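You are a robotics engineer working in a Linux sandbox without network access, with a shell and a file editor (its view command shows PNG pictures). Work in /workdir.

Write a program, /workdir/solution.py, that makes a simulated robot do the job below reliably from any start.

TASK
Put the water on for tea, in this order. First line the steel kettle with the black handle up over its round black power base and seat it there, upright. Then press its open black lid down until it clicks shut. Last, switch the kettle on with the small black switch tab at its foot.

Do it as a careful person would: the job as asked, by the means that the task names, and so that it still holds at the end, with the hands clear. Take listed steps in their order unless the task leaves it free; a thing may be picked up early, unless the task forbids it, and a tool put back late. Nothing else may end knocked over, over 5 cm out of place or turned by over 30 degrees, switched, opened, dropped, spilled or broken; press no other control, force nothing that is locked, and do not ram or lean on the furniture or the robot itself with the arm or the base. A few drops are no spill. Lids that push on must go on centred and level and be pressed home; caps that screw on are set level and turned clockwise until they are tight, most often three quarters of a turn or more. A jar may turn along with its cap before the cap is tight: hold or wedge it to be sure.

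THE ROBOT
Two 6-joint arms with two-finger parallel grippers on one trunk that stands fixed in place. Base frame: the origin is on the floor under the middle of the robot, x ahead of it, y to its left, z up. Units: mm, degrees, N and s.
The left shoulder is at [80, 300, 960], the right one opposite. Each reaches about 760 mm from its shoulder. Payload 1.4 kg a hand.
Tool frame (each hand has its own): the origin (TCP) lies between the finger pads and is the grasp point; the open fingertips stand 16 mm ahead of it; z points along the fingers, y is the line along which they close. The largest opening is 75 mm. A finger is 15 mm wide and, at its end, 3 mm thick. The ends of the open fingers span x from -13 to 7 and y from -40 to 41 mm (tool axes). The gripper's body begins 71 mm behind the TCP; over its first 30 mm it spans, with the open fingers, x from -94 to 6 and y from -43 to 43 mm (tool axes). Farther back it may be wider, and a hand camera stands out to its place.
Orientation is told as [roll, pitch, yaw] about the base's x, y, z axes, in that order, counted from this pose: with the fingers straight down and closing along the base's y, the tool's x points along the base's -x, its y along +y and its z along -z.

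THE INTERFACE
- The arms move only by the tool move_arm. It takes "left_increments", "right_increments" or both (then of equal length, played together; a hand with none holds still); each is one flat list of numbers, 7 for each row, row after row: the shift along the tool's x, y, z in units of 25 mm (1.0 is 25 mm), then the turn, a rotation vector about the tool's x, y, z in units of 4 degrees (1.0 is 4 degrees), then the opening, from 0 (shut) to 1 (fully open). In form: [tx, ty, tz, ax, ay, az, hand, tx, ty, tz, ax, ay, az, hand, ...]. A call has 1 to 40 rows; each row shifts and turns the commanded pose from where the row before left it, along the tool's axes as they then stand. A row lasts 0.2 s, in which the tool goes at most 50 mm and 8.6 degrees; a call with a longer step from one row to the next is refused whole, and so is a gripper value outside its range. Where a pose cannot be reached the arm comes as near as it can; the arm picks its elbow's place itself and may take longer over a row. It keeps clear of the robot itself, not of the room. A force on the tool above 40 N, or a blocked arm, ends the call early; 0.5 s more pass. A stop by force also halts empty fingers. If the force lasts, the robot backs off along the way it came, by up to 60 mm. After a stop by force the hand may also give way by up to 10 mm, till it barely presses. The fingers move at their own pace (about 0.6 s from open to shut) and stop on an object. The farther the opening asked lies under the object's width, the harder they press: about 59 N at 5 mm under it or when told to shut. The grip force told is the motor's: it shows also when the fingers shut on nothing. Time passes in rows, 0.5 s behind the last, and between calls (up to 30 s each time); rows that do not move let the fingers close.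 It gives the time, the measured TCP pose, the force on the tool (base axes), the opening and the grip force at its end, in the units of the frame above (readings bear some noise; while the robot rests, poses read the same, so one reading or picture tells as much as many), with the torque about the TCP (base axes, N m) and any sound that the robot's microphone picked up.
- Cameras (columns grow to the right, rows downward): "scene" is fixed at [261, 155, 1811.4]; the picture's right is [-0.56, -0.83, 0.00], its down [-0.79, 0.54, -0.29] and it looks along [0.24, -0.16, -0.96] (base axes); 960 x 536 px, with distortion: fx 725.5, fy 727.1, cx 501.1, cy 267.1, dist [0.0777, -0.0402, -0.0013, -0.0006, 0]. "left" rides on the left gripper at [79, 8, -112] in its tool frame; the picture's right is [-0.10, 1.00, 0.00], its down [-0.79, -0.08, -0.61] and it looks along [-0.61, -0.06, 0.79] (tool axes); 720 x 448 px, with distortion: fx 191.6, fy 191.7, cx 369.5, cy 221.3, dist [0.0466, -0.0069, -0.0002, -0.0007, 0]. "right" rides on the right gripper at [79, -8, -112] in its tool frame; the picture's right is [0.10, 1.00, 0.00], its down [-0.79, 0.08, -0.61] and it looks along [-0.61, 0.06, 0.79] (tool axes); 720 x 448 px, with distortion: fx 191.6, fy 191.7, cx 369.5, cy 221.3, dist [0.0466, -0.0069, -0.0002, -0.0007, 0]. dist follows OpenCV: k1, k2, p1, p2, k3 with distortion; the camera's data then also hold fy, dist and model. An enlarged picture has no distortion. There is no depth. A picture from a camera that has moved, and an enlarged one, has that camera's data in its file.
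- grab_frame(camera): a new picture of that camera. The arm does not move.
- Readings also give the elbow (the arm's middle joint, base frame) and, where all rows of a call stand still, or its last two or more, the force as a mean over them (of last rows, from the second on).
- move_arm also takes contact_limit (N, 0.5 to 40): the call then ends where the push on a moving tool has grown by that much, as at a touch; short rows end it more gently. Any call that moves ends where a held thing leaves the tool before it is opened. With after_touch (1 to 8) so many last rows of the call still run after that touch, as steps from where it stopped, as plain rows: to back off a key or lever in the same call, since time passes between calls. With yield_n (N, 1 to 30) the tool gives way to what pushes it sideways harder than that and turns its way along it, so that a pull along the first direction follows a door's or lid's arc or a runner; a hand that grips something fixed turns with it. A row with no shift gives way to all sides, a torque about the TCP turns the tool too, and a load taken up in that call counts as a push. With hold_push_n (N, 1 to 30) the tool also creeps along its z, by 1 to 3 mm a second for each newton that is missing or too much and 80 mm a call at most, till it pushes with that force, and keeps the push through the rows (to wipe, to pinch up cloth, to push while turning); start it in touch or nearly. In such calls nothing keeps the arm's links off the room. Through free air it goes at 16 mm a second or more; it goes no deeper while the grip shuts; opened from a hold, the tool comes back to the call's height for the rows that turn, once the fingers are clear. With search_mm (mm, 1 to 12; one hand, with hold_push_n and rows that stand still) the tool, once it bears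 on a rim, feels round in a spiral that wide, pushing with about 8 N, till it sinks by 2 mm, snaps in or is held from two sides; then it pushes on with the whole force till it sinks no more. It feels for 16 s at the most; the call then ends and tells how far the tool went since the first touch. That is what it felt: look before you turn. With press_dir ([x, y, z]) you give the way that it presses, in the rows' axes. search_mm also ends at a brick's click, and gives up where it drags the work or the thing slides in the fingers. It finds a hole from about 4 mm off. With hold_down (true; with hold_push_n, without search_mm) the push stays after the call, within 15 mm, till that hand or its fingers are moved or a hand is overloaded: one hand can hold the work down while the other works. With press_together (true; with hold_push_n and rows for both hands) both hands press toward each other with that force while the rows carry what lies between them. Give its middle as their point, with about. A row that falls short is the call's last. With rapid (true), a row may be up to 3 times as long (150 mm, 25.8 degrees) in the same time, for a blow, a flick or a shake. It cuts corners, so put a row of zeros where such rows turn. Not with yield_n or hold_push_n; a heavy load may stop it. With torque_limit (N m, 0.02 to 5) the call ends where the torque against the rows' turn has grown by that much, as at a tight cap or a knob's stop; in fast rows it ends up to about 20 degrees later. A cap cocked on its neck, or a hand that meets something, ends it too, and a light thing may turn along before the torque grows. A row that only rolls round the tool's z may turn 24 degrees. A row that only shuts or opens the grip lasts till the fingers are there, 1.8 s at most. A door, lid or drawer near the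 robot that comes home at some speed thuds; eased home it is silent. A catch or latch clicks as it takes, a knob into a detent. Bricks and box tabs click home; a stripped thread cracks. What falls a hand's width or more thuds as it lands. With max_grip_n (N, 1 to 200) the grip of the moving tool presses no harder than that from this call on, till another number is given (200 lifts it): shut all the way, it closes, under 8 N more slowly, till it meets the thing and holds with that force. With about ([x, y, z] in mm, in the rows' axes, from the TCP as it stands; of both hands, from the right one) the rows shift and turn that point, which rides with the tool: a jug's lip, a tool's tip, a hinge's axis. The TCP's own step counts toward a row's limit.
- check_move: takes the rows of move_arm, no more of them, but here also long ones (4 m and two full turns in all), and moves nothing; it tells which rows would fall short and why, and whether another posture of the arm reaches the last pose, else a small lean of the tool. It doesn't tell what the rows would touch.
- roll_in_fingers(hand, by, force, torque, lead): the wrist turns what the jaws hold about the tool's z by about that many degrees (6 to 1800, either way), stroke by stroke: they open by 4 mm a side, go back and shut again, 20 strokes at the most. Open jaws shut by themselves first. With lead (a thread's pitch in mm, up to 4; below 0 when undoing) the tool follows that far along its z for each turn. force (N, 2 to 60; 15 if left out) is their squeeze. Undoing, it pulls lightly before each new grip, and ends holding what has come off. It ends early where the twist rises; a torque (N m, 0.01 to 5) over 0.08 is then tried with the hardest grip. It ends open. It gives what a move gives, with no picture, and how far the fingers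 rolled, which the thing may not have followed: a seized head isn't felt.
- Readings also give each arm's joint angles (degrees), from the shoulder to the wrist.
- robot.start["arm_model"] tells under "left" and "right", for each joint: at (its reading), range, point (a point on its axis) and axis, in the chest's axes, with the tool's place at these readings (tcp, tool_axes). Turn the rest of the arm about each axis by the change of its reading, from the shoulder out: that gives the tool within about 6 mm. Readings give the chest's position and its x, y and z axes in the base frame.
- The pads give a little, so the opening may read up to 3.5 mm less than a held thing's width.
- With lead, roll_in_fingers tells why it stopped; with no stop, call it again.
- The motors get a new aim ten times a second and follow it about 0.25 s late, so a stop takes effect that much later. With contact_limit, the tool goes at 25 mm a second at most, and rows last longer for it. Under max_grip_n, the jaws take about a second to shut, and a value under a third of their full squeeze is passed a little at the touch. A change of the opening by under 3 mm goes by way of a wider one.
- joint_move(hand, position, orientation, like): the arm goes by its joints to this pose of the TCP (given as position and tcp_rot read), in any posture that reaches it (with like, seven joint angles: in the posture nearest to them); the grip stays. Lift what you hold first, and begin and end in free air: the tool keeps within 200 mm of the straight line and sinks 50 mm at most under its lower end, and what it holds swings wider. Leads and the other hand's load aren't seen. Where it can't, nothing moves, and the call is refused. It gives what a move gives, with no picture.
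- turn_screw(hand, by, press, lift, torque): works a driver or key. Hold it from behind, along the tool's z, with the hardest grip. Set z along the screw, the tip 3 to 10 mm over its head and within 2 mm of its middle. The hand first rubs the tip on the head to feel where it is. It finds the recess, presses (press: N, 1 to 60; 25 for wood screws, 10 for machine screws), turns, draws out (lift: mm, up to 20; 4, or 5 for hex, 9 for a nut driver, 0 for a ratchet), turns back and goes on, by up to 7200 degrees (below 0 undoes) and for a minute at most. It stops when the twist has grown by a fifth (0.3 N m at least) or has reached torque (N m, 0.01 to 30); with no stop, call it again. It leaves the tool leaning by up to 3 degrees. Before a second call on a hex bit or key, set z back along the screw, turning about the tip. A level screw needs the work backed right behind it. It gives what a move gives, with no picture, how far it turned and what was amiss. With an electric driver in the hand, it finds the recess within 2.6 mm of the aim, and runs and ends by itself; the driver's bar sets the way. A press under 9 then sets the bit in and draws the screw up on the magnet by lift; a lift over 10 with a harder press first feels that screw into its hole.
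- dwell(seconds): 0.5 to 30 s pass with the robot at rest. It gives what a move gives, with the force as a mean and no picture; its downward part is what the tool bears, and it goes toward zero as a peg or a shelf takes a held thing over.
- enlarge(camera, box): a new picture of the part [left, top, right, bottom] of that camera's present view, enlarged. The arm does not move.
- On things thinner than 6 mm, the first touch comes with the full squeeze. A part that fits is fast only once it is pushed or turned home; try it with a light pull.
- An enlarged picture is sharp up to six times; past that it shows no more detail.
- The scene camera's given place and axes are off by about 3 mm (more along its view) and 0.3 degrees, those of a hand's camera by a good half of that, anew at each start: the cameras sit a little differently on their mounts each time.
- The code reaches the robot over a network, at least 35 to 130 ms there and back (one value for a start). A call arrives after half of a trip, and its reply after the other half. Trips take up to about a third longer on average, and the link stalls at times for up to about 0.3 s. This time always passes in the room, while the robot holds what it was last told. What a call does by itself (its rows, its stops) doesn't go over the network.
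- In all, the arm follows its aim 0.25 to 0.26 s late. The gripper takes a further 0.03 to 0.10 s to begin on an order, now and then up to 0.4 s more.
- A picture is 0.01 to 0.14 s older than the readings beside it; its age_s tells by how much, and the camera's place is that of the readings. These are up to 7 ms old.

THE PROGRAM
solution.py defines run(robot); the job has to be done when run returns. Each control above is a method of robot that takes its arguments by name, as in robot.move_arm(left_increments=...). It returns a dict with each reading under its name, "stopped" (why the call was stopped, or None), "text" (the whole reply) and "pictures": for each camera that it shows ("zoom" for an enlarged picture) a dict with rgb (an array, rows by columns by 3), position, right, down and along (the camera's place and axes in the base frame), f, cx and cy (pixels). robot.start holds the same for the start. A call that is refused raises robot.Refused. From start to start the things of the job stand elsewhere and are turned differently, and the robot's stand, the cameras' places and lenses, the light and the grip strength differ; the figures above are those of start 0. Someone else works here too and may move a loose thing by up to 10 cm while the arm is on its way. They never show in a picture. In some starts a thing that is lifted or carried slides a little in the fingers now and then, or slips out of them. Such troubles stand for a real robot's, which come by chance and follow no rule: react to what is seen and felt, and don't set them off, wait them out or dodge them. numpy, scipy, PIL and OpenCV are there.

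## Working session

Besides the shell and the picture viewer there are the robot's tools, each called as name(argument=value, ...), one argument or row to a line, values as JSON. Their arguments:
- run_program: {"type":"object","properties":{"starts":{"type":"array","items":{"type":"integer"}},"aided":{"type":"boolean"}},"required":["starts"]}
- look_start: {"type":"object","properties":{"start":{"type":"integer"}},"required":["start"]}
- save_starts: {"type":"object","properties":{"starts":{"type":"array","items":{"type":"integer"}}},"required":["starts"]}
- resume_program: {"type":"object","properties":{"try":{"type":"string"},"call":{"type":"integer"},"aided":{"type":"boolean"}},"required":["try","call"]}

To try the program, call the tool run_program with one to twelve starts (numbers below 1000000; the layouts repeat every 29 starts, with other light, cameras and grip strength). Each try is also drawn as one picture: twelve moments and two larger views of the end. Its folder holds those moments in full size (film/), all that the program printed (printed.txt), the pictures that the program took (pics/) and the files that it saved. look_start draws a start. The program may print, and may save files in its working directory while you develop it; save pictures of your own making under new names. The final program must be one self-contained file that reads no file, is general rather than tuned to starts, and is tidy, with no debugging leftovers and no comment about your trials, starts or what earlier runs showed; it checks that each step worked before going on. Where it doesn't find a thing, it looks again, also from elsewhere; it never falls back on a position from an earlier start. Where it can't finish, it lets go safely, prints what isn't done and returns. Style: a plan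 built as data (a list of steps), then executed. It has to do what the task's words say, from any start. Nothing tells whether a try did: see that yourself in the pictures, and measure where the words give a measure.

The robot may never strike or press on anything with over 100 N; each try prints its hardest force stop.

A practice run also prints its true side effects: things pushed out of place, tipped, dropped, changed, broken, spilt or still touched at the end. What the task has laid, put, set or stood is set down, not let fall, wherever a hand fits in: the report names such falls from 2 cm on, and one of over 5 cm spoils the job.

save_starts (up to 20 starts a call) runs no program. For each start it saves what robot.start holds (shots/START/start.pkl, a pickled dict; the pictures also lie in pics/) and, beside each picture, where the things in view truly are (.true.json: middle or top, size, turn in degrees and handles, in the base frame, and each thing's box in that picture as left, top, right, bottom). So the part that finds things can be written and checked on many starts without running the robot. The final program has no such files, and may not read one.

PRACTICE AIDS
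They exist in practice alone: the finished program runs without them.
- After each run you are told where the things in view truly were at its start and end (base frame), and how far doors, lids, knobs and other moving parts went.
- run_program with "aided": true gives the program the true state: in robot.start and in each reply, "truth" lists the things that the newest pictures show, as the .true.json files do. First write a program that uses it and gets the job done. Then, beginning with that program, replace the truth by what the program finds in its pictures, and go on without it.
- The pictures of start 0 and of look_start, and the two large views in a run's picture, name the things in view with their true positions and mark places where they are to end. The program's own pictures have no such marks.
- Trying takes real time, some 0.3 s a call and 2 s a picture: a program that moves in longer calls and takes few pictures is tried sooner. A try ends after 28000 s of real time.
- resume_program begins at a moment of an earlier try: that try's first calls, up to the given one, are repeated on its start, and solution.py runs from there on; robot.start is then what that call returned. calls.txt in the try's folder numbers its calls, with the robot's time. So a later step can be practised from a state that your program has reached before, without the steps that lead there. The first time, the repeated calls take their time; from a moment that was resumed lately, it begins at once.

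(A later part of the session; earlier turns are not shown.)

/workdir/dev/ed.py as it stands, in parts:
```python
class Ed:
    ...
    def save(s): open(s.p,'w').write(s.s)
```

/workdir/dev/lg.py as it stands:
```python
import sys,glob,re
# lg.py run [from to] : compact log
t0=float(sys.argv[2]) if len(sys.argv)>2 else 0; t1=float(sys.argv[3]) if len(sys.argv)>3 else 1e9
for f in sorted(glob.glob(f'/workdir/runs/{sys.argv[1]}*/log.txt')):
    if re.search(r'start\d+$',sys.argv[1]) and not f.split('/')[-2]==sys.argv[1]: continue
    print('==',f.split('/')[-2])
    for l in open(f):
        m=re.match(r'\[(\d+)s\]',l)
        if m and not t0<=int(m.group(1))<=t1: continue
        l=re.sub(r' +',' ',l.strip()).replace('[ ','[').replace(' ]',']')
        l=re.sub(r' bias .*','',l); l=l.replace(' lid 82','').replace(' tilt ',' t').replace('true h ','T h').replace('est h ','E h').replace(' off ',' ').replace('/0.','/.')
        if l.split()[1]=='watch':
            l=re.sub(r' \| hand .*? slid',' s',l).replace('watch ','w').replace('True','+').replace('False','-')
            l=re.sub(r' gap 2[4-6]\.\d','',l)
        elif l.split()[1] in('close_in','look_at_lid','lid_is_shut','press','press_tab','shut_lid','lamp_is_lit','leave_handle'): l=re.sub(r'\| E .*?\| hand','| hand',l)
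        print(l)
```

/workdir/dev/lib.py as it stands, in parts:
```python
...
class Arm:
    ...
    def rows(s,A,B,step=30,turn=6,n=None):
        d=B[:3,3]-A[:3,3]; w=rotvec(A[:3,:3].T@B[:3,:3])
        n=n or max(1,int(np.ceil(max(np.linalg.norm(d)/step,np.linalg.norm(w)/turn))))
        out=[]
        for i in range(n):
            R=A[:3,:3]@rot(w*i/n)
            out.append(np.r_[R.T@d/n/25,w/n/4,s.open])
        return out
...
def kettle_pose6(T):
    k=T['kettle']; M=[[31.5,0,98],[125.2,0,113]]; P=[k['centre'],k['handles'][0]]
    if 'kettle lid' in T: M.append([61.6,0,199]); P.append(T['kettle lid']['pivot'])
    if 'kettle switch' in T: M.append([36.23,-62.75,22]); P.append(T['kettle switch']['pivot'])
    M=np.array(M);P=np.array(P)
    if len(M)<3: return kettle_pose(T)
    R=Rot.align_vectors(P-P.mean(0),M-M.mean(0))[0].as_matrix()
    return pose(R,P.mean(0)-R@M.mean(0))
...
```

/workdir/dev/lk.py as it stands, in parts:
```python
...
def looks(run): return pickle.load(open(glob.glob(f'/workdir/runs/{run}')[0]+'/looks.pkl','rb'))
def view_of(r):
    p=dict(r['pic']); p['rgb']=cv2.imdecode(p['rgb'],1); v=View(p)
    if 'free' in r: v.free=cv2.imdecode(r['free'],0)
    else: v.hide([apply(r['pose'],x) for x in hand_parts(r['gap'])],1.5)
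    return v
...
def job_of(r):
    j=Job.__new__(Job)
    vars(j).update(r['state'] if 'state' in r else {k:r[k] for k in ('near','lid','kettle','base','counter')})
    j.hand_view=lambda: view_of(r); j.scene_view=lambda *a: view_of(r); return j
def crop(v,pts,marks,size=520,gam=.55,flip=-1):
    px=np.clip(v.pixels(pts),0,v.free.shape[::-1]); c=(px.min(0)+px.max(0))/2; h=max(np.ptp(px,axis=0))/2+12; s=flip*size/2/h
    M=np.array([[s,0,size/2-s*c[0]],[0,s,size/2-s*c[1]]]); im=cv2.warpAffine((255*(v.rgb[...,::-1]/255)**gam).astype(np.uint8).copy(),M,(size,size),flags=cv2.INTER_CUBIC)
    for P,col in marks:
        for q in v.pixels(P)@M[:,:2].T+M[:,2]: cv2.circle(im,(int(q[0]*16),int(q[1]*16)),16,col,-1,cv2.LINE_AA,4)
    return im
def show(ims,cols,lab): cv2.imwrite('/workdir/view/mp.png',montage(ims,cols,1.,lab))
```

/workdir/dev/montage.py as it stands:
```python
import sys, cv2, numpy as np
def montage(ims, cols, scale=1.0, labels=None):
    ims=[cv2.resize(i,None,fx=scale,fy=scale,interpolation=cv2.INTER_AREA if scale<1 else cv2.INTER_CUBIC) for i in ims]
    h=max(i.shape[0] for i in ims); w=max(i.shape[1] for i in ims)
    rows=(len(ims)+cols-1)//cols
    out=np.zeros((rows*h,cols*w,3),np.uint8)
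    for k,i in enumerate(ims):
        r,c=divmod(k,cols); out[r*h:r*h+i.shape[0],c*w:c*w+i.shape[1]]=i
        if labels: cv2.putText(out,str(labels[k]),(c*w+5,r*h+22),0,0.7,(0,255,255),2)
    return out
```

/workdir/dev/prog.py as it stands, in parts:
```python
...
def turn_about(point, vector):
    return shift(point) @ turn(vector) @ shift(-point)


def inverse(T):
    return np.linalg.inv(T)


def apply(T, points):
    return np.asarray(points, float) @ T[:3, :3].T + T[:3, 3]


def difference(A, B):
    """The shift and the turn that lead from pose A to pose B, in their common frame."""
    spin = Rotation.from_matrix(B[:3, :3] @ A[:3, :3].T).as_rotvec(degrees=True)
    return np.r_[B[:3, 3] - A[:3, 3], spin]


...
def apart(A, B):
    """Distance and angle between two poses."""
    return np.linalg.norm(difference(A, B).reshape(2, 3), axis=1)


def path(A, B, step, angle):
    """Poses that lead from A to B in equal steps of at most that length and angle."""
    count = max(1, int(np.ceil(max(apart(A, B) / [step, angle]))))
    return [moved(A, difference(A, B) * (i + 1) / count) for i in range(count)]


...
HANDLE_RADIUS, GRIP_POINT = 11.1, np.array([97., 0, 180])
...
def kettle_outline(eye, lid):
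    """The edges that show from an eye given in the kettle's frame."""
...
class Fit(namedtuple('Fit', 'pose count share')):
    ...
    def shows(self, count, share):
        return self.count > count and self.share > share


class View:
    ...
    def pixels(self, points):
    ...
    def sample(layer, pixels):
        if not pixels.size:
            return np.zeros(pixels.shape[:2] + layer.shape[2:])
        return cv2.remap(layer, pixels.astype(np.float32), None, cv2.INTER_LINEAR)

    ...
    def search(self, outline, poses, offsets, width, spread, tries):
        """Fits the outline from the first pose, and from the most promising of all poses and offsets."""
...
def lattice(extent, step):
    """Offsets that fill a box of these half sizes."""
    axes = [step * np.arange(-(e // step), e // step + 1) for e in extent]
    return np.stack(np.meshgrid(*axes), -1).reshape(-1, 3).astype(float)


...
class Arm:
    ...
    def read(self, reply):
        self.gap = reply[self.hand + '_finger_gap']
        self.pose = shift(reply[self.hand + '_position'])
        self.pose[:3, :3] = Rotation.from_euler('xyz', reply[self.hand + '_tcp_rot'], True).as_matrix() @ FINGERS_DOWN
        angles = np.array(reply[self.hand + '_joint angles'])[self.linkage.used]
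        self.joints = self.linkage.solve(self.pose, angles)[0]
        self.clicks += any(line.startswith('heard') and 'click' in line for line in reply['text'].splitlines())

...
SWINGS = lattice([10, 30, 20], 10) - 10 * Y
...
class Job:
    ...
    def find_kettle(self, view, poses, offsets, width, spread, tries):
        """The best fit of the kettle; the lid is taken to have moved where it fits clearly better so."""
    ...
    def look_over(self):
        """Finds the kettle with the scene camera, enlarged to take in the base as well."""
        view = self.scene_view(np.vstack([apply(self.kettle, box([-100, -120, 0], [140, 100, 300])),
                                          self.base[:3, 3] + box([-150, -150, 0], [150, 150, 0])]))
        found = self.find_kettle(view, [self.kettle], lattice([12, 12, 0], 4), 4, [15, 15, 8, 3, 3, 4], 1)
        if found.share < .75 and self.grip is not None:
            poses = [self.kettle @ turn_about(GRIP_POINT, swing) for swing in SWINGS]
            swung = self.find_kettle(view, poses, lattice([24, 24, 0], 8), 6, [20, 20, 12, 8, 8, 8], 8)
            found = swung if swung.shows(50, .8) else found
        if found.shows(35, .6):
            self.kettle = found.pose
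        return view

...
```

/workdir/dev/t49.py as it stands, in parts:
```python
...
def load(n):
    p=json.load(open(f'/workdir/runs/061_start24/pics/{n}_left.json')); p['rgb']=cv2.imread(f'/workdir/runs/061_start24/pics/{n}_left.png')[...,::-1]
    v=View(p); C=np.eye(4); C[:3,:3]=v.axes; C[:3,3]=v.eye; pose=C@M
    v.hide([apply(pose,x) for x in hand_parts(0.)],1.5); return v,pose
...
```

```bash
cd /workdir; python3 dev/lg.py 065_start20 | cut -c1-230 | sed -n 1,40p; python3 dev/lg.py 065_start18 | cut -c1-230 | sed -n 1,45p
```

```text
== 065_start20
[1s] survey K141/1.00 B80/.89 | T h-0 t0.2 [-115.1 -244.6] | E h-0 t0.6/.0 [-116.7 -244.8]
[1s] survey K140/.99 K141/1.00 b82/.91 | T h-0 t0.2 [-115.1 -244.6] | E h-3 t0.6/.0 [-116.4 -244.8]
[25s] survey K141/1.00 b83/.92 | T h-0 t0.2 [-115.1 -244.6] | E h-3 t0.6/.0 [-116.4 -244.9]
[28s] approach | T h-0 t0.2 [-115.1 -244.6] | E h-3 t0.6/.0 [-116.4 -244.9] grasp [0] q [11. 20. 131. -44. 36. 64.]
[32s] close_in K109/.95 K100/.96 | T h-0 t0.2 [-115.1 -244.6] | hand [135. -40.9 188.2]
[34s] close_in K95/.91 | T h-0 t0.2 [-115.1 -244.6] | hand [110. -14. 183.6]
[36s] close_in K88/.90 | T h-0 t0.2 [-115.1 -244.6] | hand [96.5 -1.8 180.9]
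[38s] take_handle K93/.90 K92/1.00 | T h0 t0.1 [-114.9 -244.6] | E h-0 t0.0/.0 [-116.8 -245.] | hand [95.1 -1. 178.7] slid [-1.1 0.9 -0.5] gap 25.6 F 50.0
[38s] will loosen at 7 1.0
[42s] lift_kettle | T h13 t1.2 [-119.7 -243.5] | E h24 t1.6/.0 [-111.2 -244.5] | hand [93.5 -0.7 200.2] slid [-1.1 0.9 -0.5] gap 25.8 F 50.0
[42s] w+ K94/.91 K92/.99 b72/.80 | T h14 t1.2 [-119.7 -243.4] | E h18 t0.8/.0 [-121.8 -243.] s [-1.8 2.4 -1.] F 50.0
[43s] w+ K95/.88 K99/.97 b72/.80 | T h44 t2.3 [-108. -244.5] | E h45 t2.5/.0 [-110.4 -244.1] s [-1.8 2.4 -1.] F 49.7
[45s] w+ K91/.89 K96/.99 b62/.69 | T h36 t0.9 [-91.7 -212.5] | E h38 t0.7/.0 [-93.8 -213.3] s [-1.8 2.4 -1.2] F 50.1
[46s] w+ K94/.90 K95/.97 b58/.64 | T h35 t0.6 [-75.5 -181.9] | E h35 t0.7/.0 [-77.6 -182.4] s [-1.9 2.3 -0.9] F 50.2
[48s] w+ K92/.94 K98/.96 b52/.63 | T h37 t0.8 [-62.7 -150.4] | E h37 t0.6/.0 [-65. -151.5] s [-1.8 2.3 -0.9] F 49.4
[49s] w+ K91/.94 K96/.95 b40/.56 | T h35 t1.0 [-51.6 -119.3] | E h37 t0.5/.0 [-53.5 -120.3] s [-1.7 2.4 -1.] F 49.6
[51s] w+ K91/.95 K91/.90 b41/.67 | T h35 t0.6 [-37.6 -88.7] | E h39 t0.2/.0 [-39. -87.2] s [-1.7 2.4 -1.] F 50.3
[54s] reply ['stopped in row 1 (left hand): the arm was blocked (hand on something outside); the commanded pose is now the measured one']
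[54s] LOOSENED 26.0 | T h33 t27.0 [-95.9 -99.1] | E h39 t0.2/.0 [-39. -87.2] | hand [93.6 0. 199.5] slid [-1.7 2.4 -1.] gap 26.0 F 0.1
[54s] reply ['stopped (left hand): the held thing left the tool; the commanded pose is now the measured one']
[54s] carry_kettle TROUBLE stopped (left hand): the held thing left the tool; the commanded pose is now the measured one | T h16 t12.4 [-96.3 -86.2] | E h51 t2.1/.0 [-30.1 -86.1] | hand [89.3 -0.7 208.6] slid [-1.7 2.4 -1.] gap 13
[54s] wTROUBLE the hand does not see the kettle where it was K13/.21 K18/.27 K22/.34 | T h16 t12.4 [-96.3 -86.2] | E h51 t2.1/.0 [-30.1 -86.1] s [-1.7 2.4 -1.] gap 13.9 F 0.0
[54s] wTROUBLE the hand does not see the kettle where it was K5/.06 K30/.55 K10/.17 K18/.27 K14/.22 | T h16 t12.6 [-95.9 -87.4] | E h51 t2.1/.0 [-30.1 -86.1] s [-1.7 2.4 -1.] gap 13.9 F 0.0
[71s] grip back 0.0
[71s] put_down TROUBLE the kettle has slipped out of the fingers K11/.14 K27/.49 | T h16 t12.6 [-96.2 -87.5] | E h51 t2.1/.0 [-30.1 -86.1] | hand [96.3 -0.8 175.7] slid [-1.7 2.4 -1.] gap 0.0 F 7.2
[78s] let_go | T h22 t17.3 [-99.8 -72.7] | E h51 t2.1/.0 [-30.1 -86.1] | hand [162.1 -66.9 193.4]
[78s] survey K23/.21 K63/.66 b66/.73 | T h22 t17.1 [-100. -72.7] | E h-3 t3.9/.0 [-171.7 -96.6] | hand [162.1 -66.9 193.4]
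[78s] is_seated False | T h22 t17.1 [-100. -72.7] | E h-3 t3.9/.0 [-171.7 -96.6] | hand [58.7 -50.9 252.7]
[94s] survey K58/.56 K116/.91 b62/.91 | T h16 t12.7 [-109.7 -51.] | E h5 t13.1/.0 [-110.3 -52.] | hand [58.7 -50.9 252.7]
[94s] approach TROUBLE the kettle is out of reach | T h16 t12.7 [-109.7 -51.] | E h5 t13.1/.0 [-110.3 -52.] | hand [58.7 -50.9 252.7]
[114s] let_go | T h16 t12.8 [-110. -50.9] | E h5 t13.1/.0 [-110.3 -52.] | hand [59.7 -52. 250.4]
[114s] survey K57/.54 K118/.91 b62/.91 | T h16 t12.8 [-110. -50.9] | E h4 t13.1/.0 [-110.8 -51.9] | hand [59.7 -52. 250.4]
[114s] is_seated False | T h16 t12.8 [-110. -50.9] | E h4 t13.1/.0 [-110.8 -51.9] | hand [38.4 -57.4 265.5]
[131s] survey K60/.55 K117/.90 b63/.91 | T h16 t12.7 [-109.9 -50.4] | E h4 t13.1/.0 [-111.2 -51.9] | hand [38.4 -57.4 265.5]
[131s] approach TROUBLE the kettle is out of reach | T h16 t12.7 [-109.9 -50.4] | E h4 t13.1/.0 [-111.2 -51.9] | hand [38.4 -57.4 265.5]
[152s] let_go | T h16 t12.7 [-110.9 -50.4] | E h4 t13.1/.0 [-111.2 -51.9] | hand [38.2 -57.7 265.3]
[152s] survey K57/.53 K116/.91 b62/.90 | T h16 t12.7 [-110.9 -50.4] | E h4 t13.0/.0 [-111.5 -51.9] | hand [38.2 -57.7 265.3]
[152s] is_seated False | T h16 t12.7 [-110.9 -50.4] | E h4 t13.0/.0 [-111.5 -51.9] | hand [38.1 -58. 264.5]
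[168s] survey K58/.53 K115/.91 b62/.90 | T h16 t12.6 [-111.6 -50.] | E h3 t13.0/.0 [-111.6 -51.9] | hand [38.1 -58. 264.5]
== 065_start18
[1s] survey K136/.96 B90/1.00 | T h0 t0.1 [-161.7 -212.7] | E h-0 t0.5/.0 [-162.1 -214.6]
[1s] survey K134/.97 K135/.96 b90/1.00 | T h0 t0.1 [-161.7 -212.7] | E h2 t0.5/.0 [-162.3 -214.8]
[25s] survey K134/.96 b90/1.00 | T h0 t0.1 [-161.7 -212.7] | E h2 t0.5/.0 [-162.3 -214.8]
[28s] approach | T h0 t0.1 [-161.7 -212.7] | E h2 t0.5/.0 [-162.3 -214.8] grasp [0] q [6. 50. 69. 50. 10. 1.]
[32s] close_in K103/.94 K102/.89 | T h0 t0.1 [-161.7 -212.7] | hand [136.7 -35. 190.8]
[34s] close_in K86/.79 K86/.79 K89/.85 | T h0 t0.1 [-161.7 -212.7] | hand [111.9 -14.6 184.5]
[41s] close_in K80/.79 K80/.79 K80/.79 | T h0 t0.1 [-161.7 -212.7] | hand [97. -0.6 179.4]
[49s] take_handle K81/.78 K81/.78 K82/.79 K91/.95 | T h-0 t0.2 [-162. -212.] | E h-0 t0.0/.0 [-162.7 -216.] | hand [94.8 -2.7 177.] slid [-1.1 0.5 -0.4] gap 25.1 F 51.3
[49s] will loosen at 6 1.0
[56s] lift_kettle | T h10 t0.6 [-163.7 -211.9] | E h16 t0.8/.0 [-160.3 -218.3] | hand [94.3 -3.3 192.] slid [-1.1 0.5 -0.4] gap 25.0 F 51.5
[56s] w+ K83/.78 K83/.78 K83/.78 K102/.98 b69/.92 | T h12 t0.6 [-163.6 -211.8] | E h12 t0.5/.0 [-164. -213.2] s [-1.3 0.9 -0.8] F 51.5
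[62s] w+ K82/.77 K82/.77 K82/.77 K88/.93 b64/.86 | T h36 t1.0 [-160.2 -211.8] | E h40 t0.9/.0 [-160.3 -213.7] s [-1.4 1.1 -0.7] F 51.0
[67s] w+ K92/.89 K98/.91 b80/.89 | T h37 t0.8 [-136.8 -187.6] | E h39 t1.1/.0 [-136.8 -189.7] s [-1.4 1. -0.6] F 51.1
[69s] w+ K92/.91 K102/.97 b73/.81 | T h36 t0.8 [-120. -161.8] | E h36 t0.3/.0 [-120.8 -164.4] s [-1.6 1.1 -0.8] F 50.6
[71s] w+ K88/.90 K96/.88 b53/.62 | T h41 t0.6 [-99. -137.1] | E h41 t0.7/.0 [-99.2 -139.5] s [-1.5 0.9 -0.7] F 50.8
[72s] w+ K90/.92 K99/.96 b39/.55 | T h38 t0.2 [-79.1 -107.7] | E h41 t0.5/.0 [-80.3 -109.8] s [-1.5 0.9 -0.7] F 51.2
[75s] LOOSENED 32.0 | T h34 t27.5 [-157.7 -103.3] lid 81 | E h41 t0.5/.0 [-80.3 -109.8] | hand [92.5 -1.5 194.2] slid [-1.5 0.9 -0.7] gap 32.0 F 4.5
[76s] wTROUBLE the hand does not see the kettle where it was K13/.14 K20/.19 K17/.17 | T h48 t40.4 [-145.4 -112.] lid 81 | E h73 t6.8/.0 [-37.9 -84.2] s [-1.5 0.9 -0.7] gap 32.7 F 5.3
[76s] carry_kettle TROUBLE the hand does not see the kettle where it was | T h48 t40.4 [-145.4 -112.] lid 81 | E h73 t6.8/.0 [-37.9 -84.2] | hand [93.7 -2.2 178.] slid [-1.5 0.9 -0.7] gap 32.7 F 5.3
[76s] wTROUBLE the hand does not see the kettle where it was K14/.15 K22/.21 K15/.15 | T h48 t40.8 [-147. -112.7] lid 81 | E h73 t6.8/.0 [-37.9 -84.2] s [-1.5 0.9 -0.7] gap 32.7 F 5.3
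[76s] wTROUBLE the hand does not see the kettle where it was K12/.14 K40/.31 K12/.12 K19/.18 K17/.18 | T h49 t41.2 [-150.3 -113.8] lid 81 | E h73 t6.8/.0 [-37.9 -84.2] s [-1.5 0.9 -0.7] gap 32.7 F 5.3
[97s] reply ['heard: click', 'stopped in row 1 (left hand): the held thing left the tool; the commanded pose is now the measured one']
[97s] put_down TROUBLE stopped in row 1 (left hand): the held thing left the tool; the commanded pose is now the measured one K12/.13 K40/.31 | T h7 t5.2 [-190.9 -147.8] lid -0 | E h73 t6.8/.0 [-37.9 -84.2] | hand [82.2 -2.4 253.2
[104s] let_go | T h-0 t0.2 [-190. -151.1] lid -0 | E h73 t6.8/.0 [-37.9 -84.2] | hand [161.7 -66.9 194.6]
[104s] survey K32/.30 K150/.89 b90/1.00 | T h-0 t0.2 [-190. -151.1] lid -0 | E h12 t0.4/.0 [-190.7 -153.2] | hand [161.7 -66.9 194.6]
[104s] is_seated False | T h-0 t0.2 [-190. -151.1] lid -0 | E h12 t0.4/.0 [-190.7 -153.2] | hand [-125.3 -19.9 298.]
[120s] survey K147/.88 K150/.89 b90/1.00 | T h-0 t0.2 [-190. -151.1] lid -0 | E h12 t0.4/.0 [-190.7 -153.1] | hand [-125.3 -19.9 298.]
[120s] approach TROUBLE the kettle is out of reach | T h-0 t0.2 [-190. -151.1] lid -0 | E h12 t0.4/.0 [-190.7 -153.1] | hand [-125.3 -19.9 298.]
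[131s] let_go | T h-0 t0.2 [-190. -151.1] lid -0 | E h12 t0.4/.0 [-190.7 -153.1] | hand [-125.5 -20.2 295.7]
[131s] survey K149/.89 K150/.89 b90/1.00 | T h-0 t0.2 [-190. -151.1] lid -0 | E h12 t0.4/.0 [-190.7 -153.1] | hand [-125.5 -20.2 295.7]
[131s] is_seated False | T h-0 t0.2 [-190. -151.1] lid -0 | E h12 t0.4/.0 [-190.7 -153.1] | hand [-125.5 -20.1 295.7]
[136s] survey K147/.88 K150/.89 b90/1.00 | T h-0 t0.2 [-190. -151.1] lid -0 | E h12 t0.4/.0 [-190.7 -153.1] | hand [-125.5 -20.1 295.7]
[136s] approach TROUBLE the kettle is out of reach | T h-0 t0.2 [-190. -151.1] lid -0 | E h12 t0.4/.0 [-190.7 -153.1] | hand [-125.5 -20.1 295.7]
[147s] let_go | T h-0 t0.2 [-190. -151.1] lid -0 | E h12 t0.4/.0 [-190.7 -153.1] | hand [-125.2 -19.8 293.7]
[147s] survey K148/.89 K150/.89 b89/.99 | T h-0 t0.2 [-190. -151.1] lid -0 | E h12 t0.4/.0 [-190.7 -153.1] | hand [-125.2 -19.8 293.7]
[147s] is_seated False | T h-0 t0.2 [-190. -151.1] lid -0 | E h12 t0.4/.0 [-190.7 -153.1] | hand [-125.3 -19.8 293.7]
[152s] survey K149/.89 K150/.89 b90/1.00 | T h-0 t0.2 [-190. -151.1] lid -0 | E h12 t0.4/.0 [-190.6 -153.2] | hand [-125.3 -19.8 293.7]
[152s] approach TROUBLE the kettle is out of reach | T h-0 t0.2 [-190. -151.1] lid -0 | E h12 t0.4/.0 [-190.6 -153.2] | hand [-125.3 -19.8 293.7]
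[164s] let_go | T h-0 t0.2 [-190. -151.1] lid -0 | E h12 t0.4/.0 [-190.6 -153.2] | hand [-124.9 -19.9 291.2]
[164s] survey K148/.89 K150/.89 b90/1.00 | T h-0 t0.2 [-190. -151.1] lid -0 | E h12 t0.4/.0 [-190.6 -153.2] | hand [-124.9 -19.9 291.2]
[164s] is_seated False | T h-0 t0.2 [-190. -151.1] lid -0 | E h12 t0.4/.0 [-190.6 -153.2] | hand [-124.9 -19.9 291.3]
[168s] survey K148/.89 K151/.90 b90/1.00 | T h-0 t0.2 [-190. -151.1] lid -0 | E h13 t0.5/.0 [-190.6 -153.3] | hand [-124.9 -19.9 291.3]
[168s] approach TROUBLE the kettle is out of reach | T h-0 t0.2 [-190. -151.1] lid -0 | E h13 t0.5/.0 [-190.6 -153.3] | hand [-124.9 -19.9 291.3]
[178s] let_go | T h-0 t0.2 [-190. -151.1] lid -0 | E h13 t0.5/.0 [-190.6 -153.3] | hand [-124.8 -19.9 289.2]
```

View /workdir/runs/065_start20/film.png

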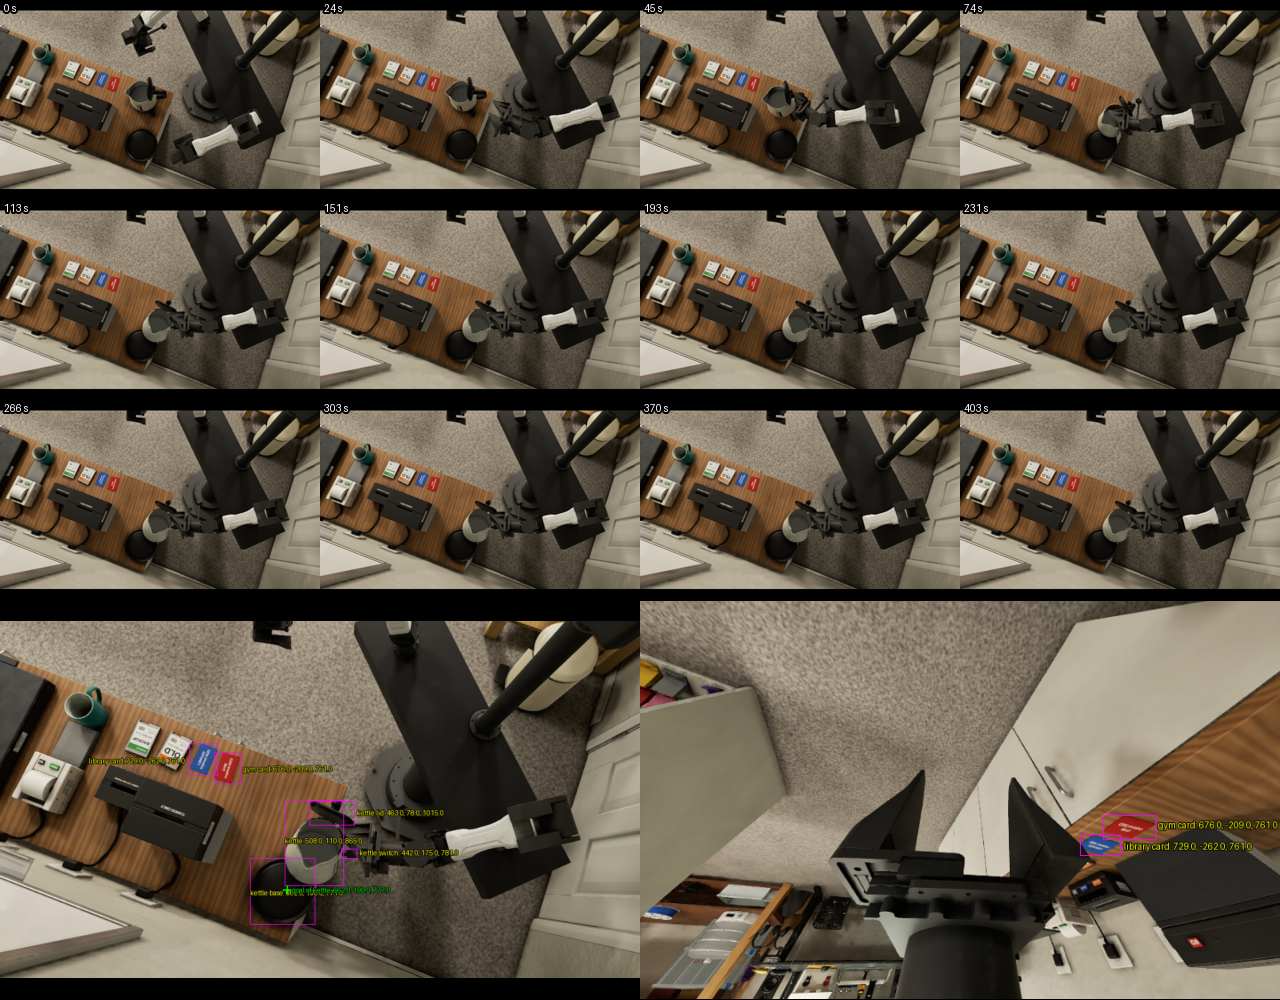

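```bash
cd /workdir; grep -h "will loosen" runs/065_start*/log.txt | tr '\n' ' '; ls -d runs/065* | tr '\n' ' '; cat > dev/t59.py <<'E'
import sys; sys.path.insert(0,'/workdir/dev')
from lk import *
ims=[];lab=[]
for run,t in (('065_start18',76),('065_start20',54),('065_start26',None),('065_start24',None),('065_start7',None)):
    L=looks(run)
    if t is None:
        import re; t=float(re.search(r'\[(\d+)s\] LOOSENED',open(f'/workdir/runs/{run}/log.txt').read()).group(1))
    R=[r for r in L if r['t']>t-.5]
    h=[r for r in R if r['kind']=='hand_view'][0]; s=[r for r in R if r['kind']=='scene_view'][0]
    K=lib.kettle_pose6(s['T']); st=s['state']; hand=st['kettle']@st['grip']
    rel=inverse(st['kettle'])@K; print(run,t,'true kettle in believed frame: grip point moved',apply(rel,GRIP_POINT)-GRIP_POINT,'turn',difference(np.eye(4),rel)[3:],'hand point in true kettle',(inverse(K)@hand)[:3,3],'gap',s['gap'])
    if len(ims)<6:
      for r,P in ((h,h['pose']@inverse(hand)@K),(s,K)):
        v=view_of(r); rows=kettle_outline(apply(inverse(P),v.eye),r['T']['kettle lid']['now']); Q=apply(P,rows[:,:3]); fr=v.sample(v.free,v.pixels(Q)[None])[0]>0
        ims.append(crop(v,Q,[(Q[fr],(0,255,0)),(Q[~fr],(0,0,255))],420)); lab.append(f"{run} {r['t']}")
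show([ims[i] for i in (0,2,4,1,3,5)],3,[lab[i] for i in (0,2,4,1,3,5)])
E
python3 dev/t59.py
```

```text
[49s] will loosen at 6 1.0 [38s] will loosen at 7 1.0 [39s] will loosen at 8 1.0 [41s] will loosen at 5 1.0 [42s] will loosen at 6 5.7 [38s] will loosen at 8 1.0 [38s] will loosen at 9 5.7 [53s] will loosen at 4 3.0 [42s] will loosen at 6 3.0 [40s] will loosen at 4 3.0 [42s] will loosen at 10 3.0 [37s] will loosen at 6 3.0 runs/065_start18 runs/065_start20 runs/065_start21 runs/065_start22 runs/065_start23 runs/065_start24 runs/065_start25 runs/065_start26 runs/065_start27 runs/065_start28 runs/065_start5 runs/065_start7 065_start18 76 true kettle in believed frame: grip point moved [-36.2  -4.7   2.8] turn [ 15.3 -44.8  52.6] hand point in true kettle [107.  -24.  159.2] gap 32.7
065_start20 54 true kettle in believed frame: grip point moved [105.1 -27.4 -61.8] turn [-3.1 10.5 -6.5] hand point in true kettle [-21.7  11.4 220.4] gap 13.9
065_start26 80.0 true kettle in believed frame: grip point moved [14.7  7.1 26.8] turn [ -2.3 -26.6 -17.7] hand point in true kettle [ 95.5   1.5 174.6] gap 31.7
065_start24 58.0 true kettle in believed frame: grip point moved [  87.9  -27.6 -103.8] turn [-14.1 -15.3  -1.1] hand point in true kettle [ 33.9  -6.5 305.5] gap 28.2
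065_start7 50.0 true kettle in believed frame: grip point moved [-35.4  -0.7  20.6] turn [  3.8 -38.   15.2] hand point in true kettle [108.6  -9.1 145.1] gap 32.9
```

View /workdir/view/mp.png

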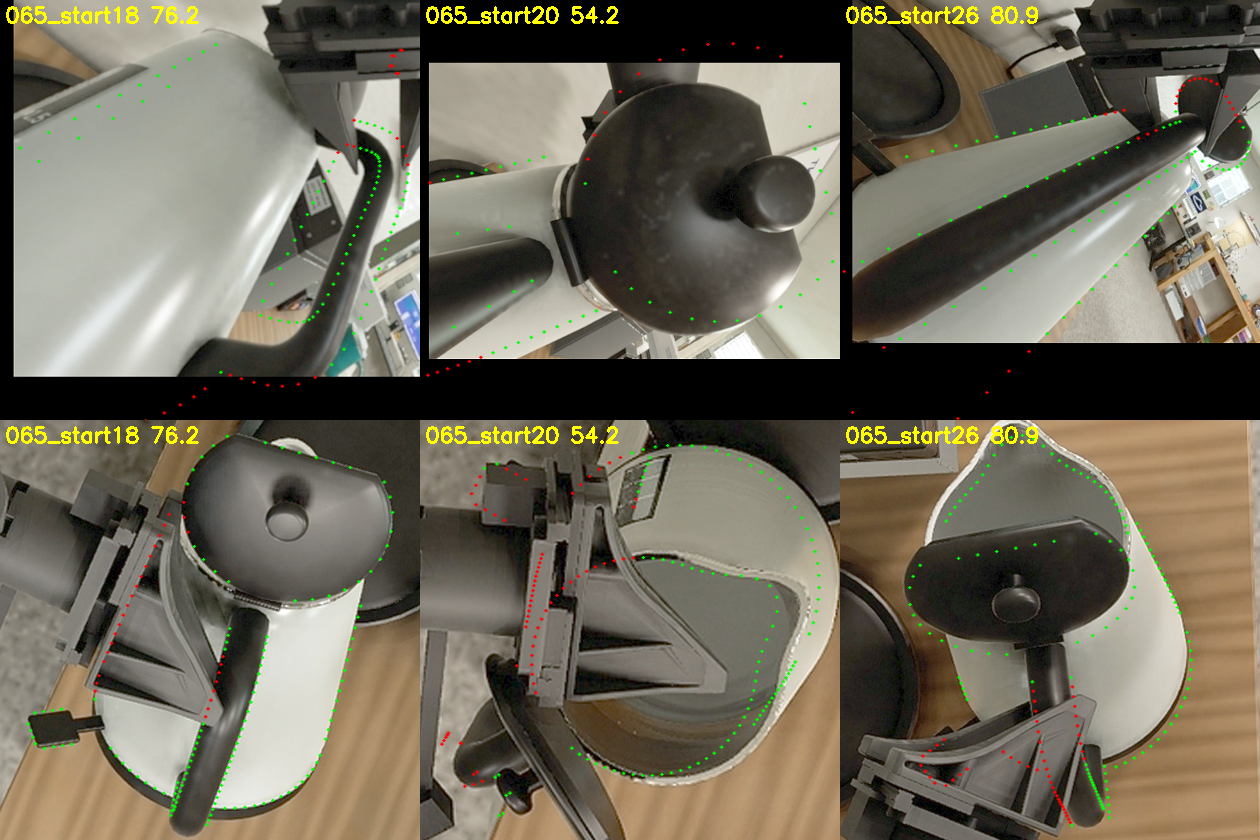

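```bash
cd /workdir; n=0; for d in runs/0[3-6]*_start*; do if ! grep -q "loosen\|_X=" $d/solution.py 2>/dev/null; then n=$((n+1)); if grep -q "slid\|left the tool\|slipped\|fallen" $d/printed.txt; then echo "$(basename $d): $(grep -o ': [^:]*$' $d/printed.txt | cut -c1-50 | uniq | tr '\n' ' ' | cut -c1-200)"; grep -m1 TROUBLE $d/log.txt | sed -E 's/.*(true h [^|]*).*(slid \[[^]]*\] gap [0-9.]* F [0-9.]*).*/    \1 \2/' | cut -c1-170; fi; fi; done; echo $n
```

```text
030_start15: : the hand does not see the kettle where it was. : the kettle has slid in the fingers. : the kettle is out of reach. : seat the kettle on its base; press the lid shut; 
    true h 27 tilt 8.6 off [-170.9 -220.2] lid 82  slid [-0.3  1.6  3. ] gap 24.9 F 56.1
034_start30: : the kettle has slid in the fingers. 
035_start41: : the kettle has slid in the fingers. 
    true h 22 tilt 13.7 off [-221.2 -179.3] lid 82  slid [ 1.  15.4 -1.5] gap 38.1 F 6.0
043_start10: : the held thing left the tool; the commanded pose 
[74s] lift_lid TROUBLE stopped in row 5 (left hand): the held thing left the tool; the commanded pose is now the measured one  | true h 0 tilt 0.3 off [-176.1 -180.9] lid
043_start7: : the held thing left the tool; the commanded pose : test. 
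[70s] lift_lid TROUBLE stopped in row 4 (left hand): the held thing left the tool; the commanded pose is now the measured one  | true h 0 tilt 0.1 off [-167.9 -163.8] lid
046_start68: : the kettle has slid in the fingers. : the base was not found. : the kettle was not found. : the base was not found. : the kettle was not found. : the base was not found. : seat the kettle on its bas
    true h 48 tilt 26.2 off [-54.  -52.5] lid -0  slid [-1.2 22.7  1.7] gap 37.1 F 5.6
048_start68: : the kettle has slid in the fingers. 
    true h 53 tilt 30.8 off [-59.8 -63.9] lid -0  slid [-2.5 18.9  1.1] gap 35.0 F 5.8
049_start68: : the kettle has slid in the fingers. 
    true h 57 tilt 33.7 off [-73.7 -60.8] lid -0  slid [-1.9 40.1  1.4] gap 35.0 F 5.8
050_start68: : the kettle has slid in the fingers. 
    true h 47 tilt 24.5 off [-37.8 -58.4] lid -0  slid [-2.4 18.   4.8] gap 35.1 F 5.6
053_start70: : the kettle has slid in the fingers. 
    true h 35 tilt 28.2 off [-192.3 -162.2] lid -0  slid [-0.7 35.1 -1.1] gap 34.0 F 0.4
053_start73: : the kettle has slid in the fingers. 
    true h 22 tilt 17.3 off [-180.5 -218.8] lid 81  slid [-4.6 24.4  0.5] gap 41.0 F 5.4
062_start26: : the kettle has slid in the fingers. : the kettle is out of reach. 
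    true h 58 tilt 21.1 off [-120.5 -148.4] lid -0  slid [ 2.2 31.2  0.9] gap 43.0 F 5.5
128grep: runs/034_start30/log.txt: No such file or directory
```

```bash
cd /workdir; cat > dev/t60.py <<'E'
import sys,time,re; sys.path.insert(0,'/workdir/dev')
from lk import *
import prog
from multiprocessing import Pool
cv2.setNumThreads(1)
def one(d):
    L=pickle.load(open(d+'/looks.pkl','rb')); out=[]; n=0
    for i,r in enumerate(L):
        if r['by']!='look_over' or 'kettle lid' not in r['T'] or r['state']['grip'] is None: continue
        K=lib.kettle_pose6(r['T']); j=job_of(r); a=apart(K,j.kettle)
        if (a<[25,10]).all(): continue
        n+=1
        if n>3: break
        t=time.time(); j.look_over(); e=apart(K,j.kettle)
        out.append(f"{d[-12:]} {r['t']} before {a} after {e} {'BAD' if (e>[16,5]).any() else ''} {time.time()-t:.0f}s")
    return '\n'.join(out)
D=[d for d in sorted(glob.glob('/workdir/runs/0[56]*_start*')) if glob.glob(d+'/looks.pkl') and 'While' in open(d+'/printed.txt').read()]
with Pool(2) as p:
    for s in p.imap(one,D):
        if s: print(s,flush=True)
E
python3 dev/t60.py > /tmp/a.txt; grep -c . /tmp/a.txt; grep BAD /tmp/a.txt
python3 - <<'E'
import sys; sys.path.insert(0,'dev'); from ed import Ed
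e=Ed()
e.rep("SWINGS = lattice([10, 30, 20], 10) - 10 * Y","SWINGS = lattice([12, 36, 48], 12) - 12 * Y")
e.rep("lattice([24, 24, 0], 8), 6, [20, 20, 12, 8, 8, 8], 8)","lattice([40, 40, 0], 8), 6, [20, 20, 12, 8, 8, 8], 12)")
e.save()
E
python3 dev/t60.py > /tmp/b.txt; echo; grep BAD /tmp/b.txt
```

```text
54
054_start100 60.3 before [169.  31.] after [169.  31.] BAD 2s
054_start102 97.4 before [126.4  60.9] after [126.4  60.9] BAD 2s
054_start102 97.4 before [128.4  61.1] after [128.4  61.1] BAD 2s
055_start103 60.9 before [153.5  23.1] after [153.5  23.1] BAD 3s
055_start103 60.9 before [153.5  23.1] after [153.5  23.1] BAD 2s
/055_start99 72.1 before [90.6 14.6] after [90.6 14.6] BAD 3s
/055_start99 72.1 before [90.6 14.6] after [90.6 14.6] BAD 3s
057_start117 59.5 before [200.2  27.7] after [200.2  27.7] BAD 3s
057_start117 59.5 before [200.2  27.7] after [200.2  27.7] BAD 2s
057_start118 57.0 before [19.7 59.7] after [19.7 59.7] BAD 3s
057_start118 57.0 before [12.9 58.6] after [12.9 58.6] BAD 3s
057_start118 57.0 before [12.9 58.6] after [12.9 58.6] BAD 3s
/065_start18 76.2 before [118.4  70.8] after [118.4  70.8] BAD 3s
/065_start18 76.2 before [119.7  70.5] after [119.7  70.5] BAD 3s
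/065_start20 54.2 before [88.  12.8] after [88.  12.8] BAD 3s
/065_start20 54.2 before [88.  12.8] after [88.  12.8] BAD 3s
/065_start21 65.7 before [32.6 18.6] after [32.6 18.6] BAD 3s
/065_start21 65.7 before [32.1 18.6] after [32.1 18.6] BAD 3s
/065_start21 81.9 before [29.4 17. ] after [29.4 17. ] BAD 4s
/065_start24 59.1 before [195.3  20.8] after [195.3  20.8] BAD 3s
/065_start24 59.1 before [195.3  20.8] after [195.3  20.8] BAD 3s
/065_start25 68.7 before [26.6  2.6] after [20.3  2.1] BAD 0s

054_start100 60.3 before [169.  31.] after [169.  31.] BAD 5s
054_start100 60.3 before [163.7  28.6] after [195.6  76.6] BAD 8s
055_start103 60.9 before [153.5  23.1] after [153.5  23.1] BAD 6s
055_start103 60.9 before [153.5  23.1] after [153.5  23.1] BAD 7s
/055_start98 71.6 before [34.1  5.3] after [34.1  5.3] BAD 8s
/055_start99 72.1 before [90.6 14.6] after [90.6 14.6] BAD 8s
/055_start99 72.1 before [90.6 14.6] after [90.6 14.6] BAD 7s
057_start117 59.5 before [200.2  27.7] after [200.2  27.7] BAD 7s
057_start117 59.5 before [200.2  27.7] after [200.2  27.7] BAD 8s
057_start118 57.0 before [19.7 59.7] after [19.7 59.7] BAD 8s
057_start118 57.0 before [12.9 58.6] after [12.9 58.6] BAD 8s
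057_start118 57.0 before [12.9 58.6] after [12.9 58.6] BAD 9s
057_start120 48.2 before [90.4 34.3] after [90.4 34.3] BAD 7s
/065_start20 54.2 before [88.  12.8] after [88.  12.8] BAD 6s
/065_start20 54.2 before [88.  12.8] after [88.  12.8] BAD 6s
/065_start21 65.7 before [32.6 18.6] after [32.6 18.6] BAD 7s
/065_start21 65.7 before [32.1 18.6] after [32.1 18.6] BAD 7s
/065_start21 81.9 before [29.4 17. ] after [20.2  1.4] BAD 6s
/065_start24 59.1 before [195.3  20.8] after [195.3  20.8] BAD 7s
/065_start24 59.1 before [195.3  20.8] after [195.3  20.8] BAD 7s
/065_start25 68.7 before [26.6  2.6] after [20.3  2.1] BAD 0s
```

```bash
cd /workdir; python3 - <<'E'
import sys; sys.path.insert(0,'dev'); from ed import Ed
e=Ed()
e.rep("SWINGS = lattice([12, 36, 48], 12) - 12 * Y","SWINGS = [lattice([10, 30, 20], 10) - 10 * Y, lattice([12, 36, 48], 12) - 12 * Y]")
e.rep("""        if found.share < .75 and self.grip is not None:
            poses = [self.kettle @ turn_about(GRIP_POINT, swing) for swing in SWINGS]
            swung = self.find_kettle(view, poses, lattice([40, 40, 0], 8), 6, [20, 20, 12, 8, 8, 8], 12)
            found = swung if swung.shows(50, .8) else found
""","""        for swings, extent in zip(SWINGS, (24, 40)):
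            if found.share < .75 and self.grip is not None:
                poses = [self.kettle @ turn_about(GRIP_POINT, swing) for swing in swings]
                swung = self.find_kettle(view, poses, lattice([extent, extent, 0], 8), 6, [20, 20, 12, 8, 8, 8], 10)
                found = swung if swung.shows(50, .8) else found
""")
e.save()
E
python3 dev/t60.py > /tmp/b.txt; echo; grep BAD /tmp/b.txt; awk 'length>120' dev/prog.py
```

```text
055_start103 60.9 before [153.5  23.1] after [153.5  23.1] BAD 7s
055_start103 60.9 before [153.5  23.1] after [153.5  23.1] BAD 7s
/055_start99 72.1 before [90.6 14.6] after [90.6 14.6] BAD 7s
/055_start99 72.1 before [90.6 14.6] after [90.6 14.6] BAD 7s
057_start117 59.5 before [200.2  27.7] after [200.2  27.7] BAD 7s
057_start117 59.5 before [200.2  27.7] after [200.2  27.7] BAD 7s
057_start118 57.0 before [19.7 59.7] after [19.7 59.7] BAD 7s
057_start118 57.0 before [12.9 58.6] after [12.9 58.6] BAD 7s
057_start118 57.0 before [12.9 58.6] after [12.9 58.6] BAD 7s
/065_start20 54.2 before [88.  12.8] after [88.  12.8] BAD 7s
/065_start20 54.2 before [88.  12.8] after [88.  12.8] BAD 7s
/065_start21 65.7 before [32.6 18.6] after [32.6 18.6] BAD 7s
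/065_start21 65.7 before [32.1 18.6] after [32.1 18.6] BAD 7s
/065_start21 81.9 before [29.4 17. ] after [20.2  1.4] BAD 7s
/065_start24 59.1 before [195.3  20.8] after [195.3  20.8] BAD 7s
/065_start24 59.1 before [195.3  20.8] after [195.3  20.8] BAD 7s
/065_start25 68.7 before [26.6  2.6] after [20.3  2.1] BAD 0s
```

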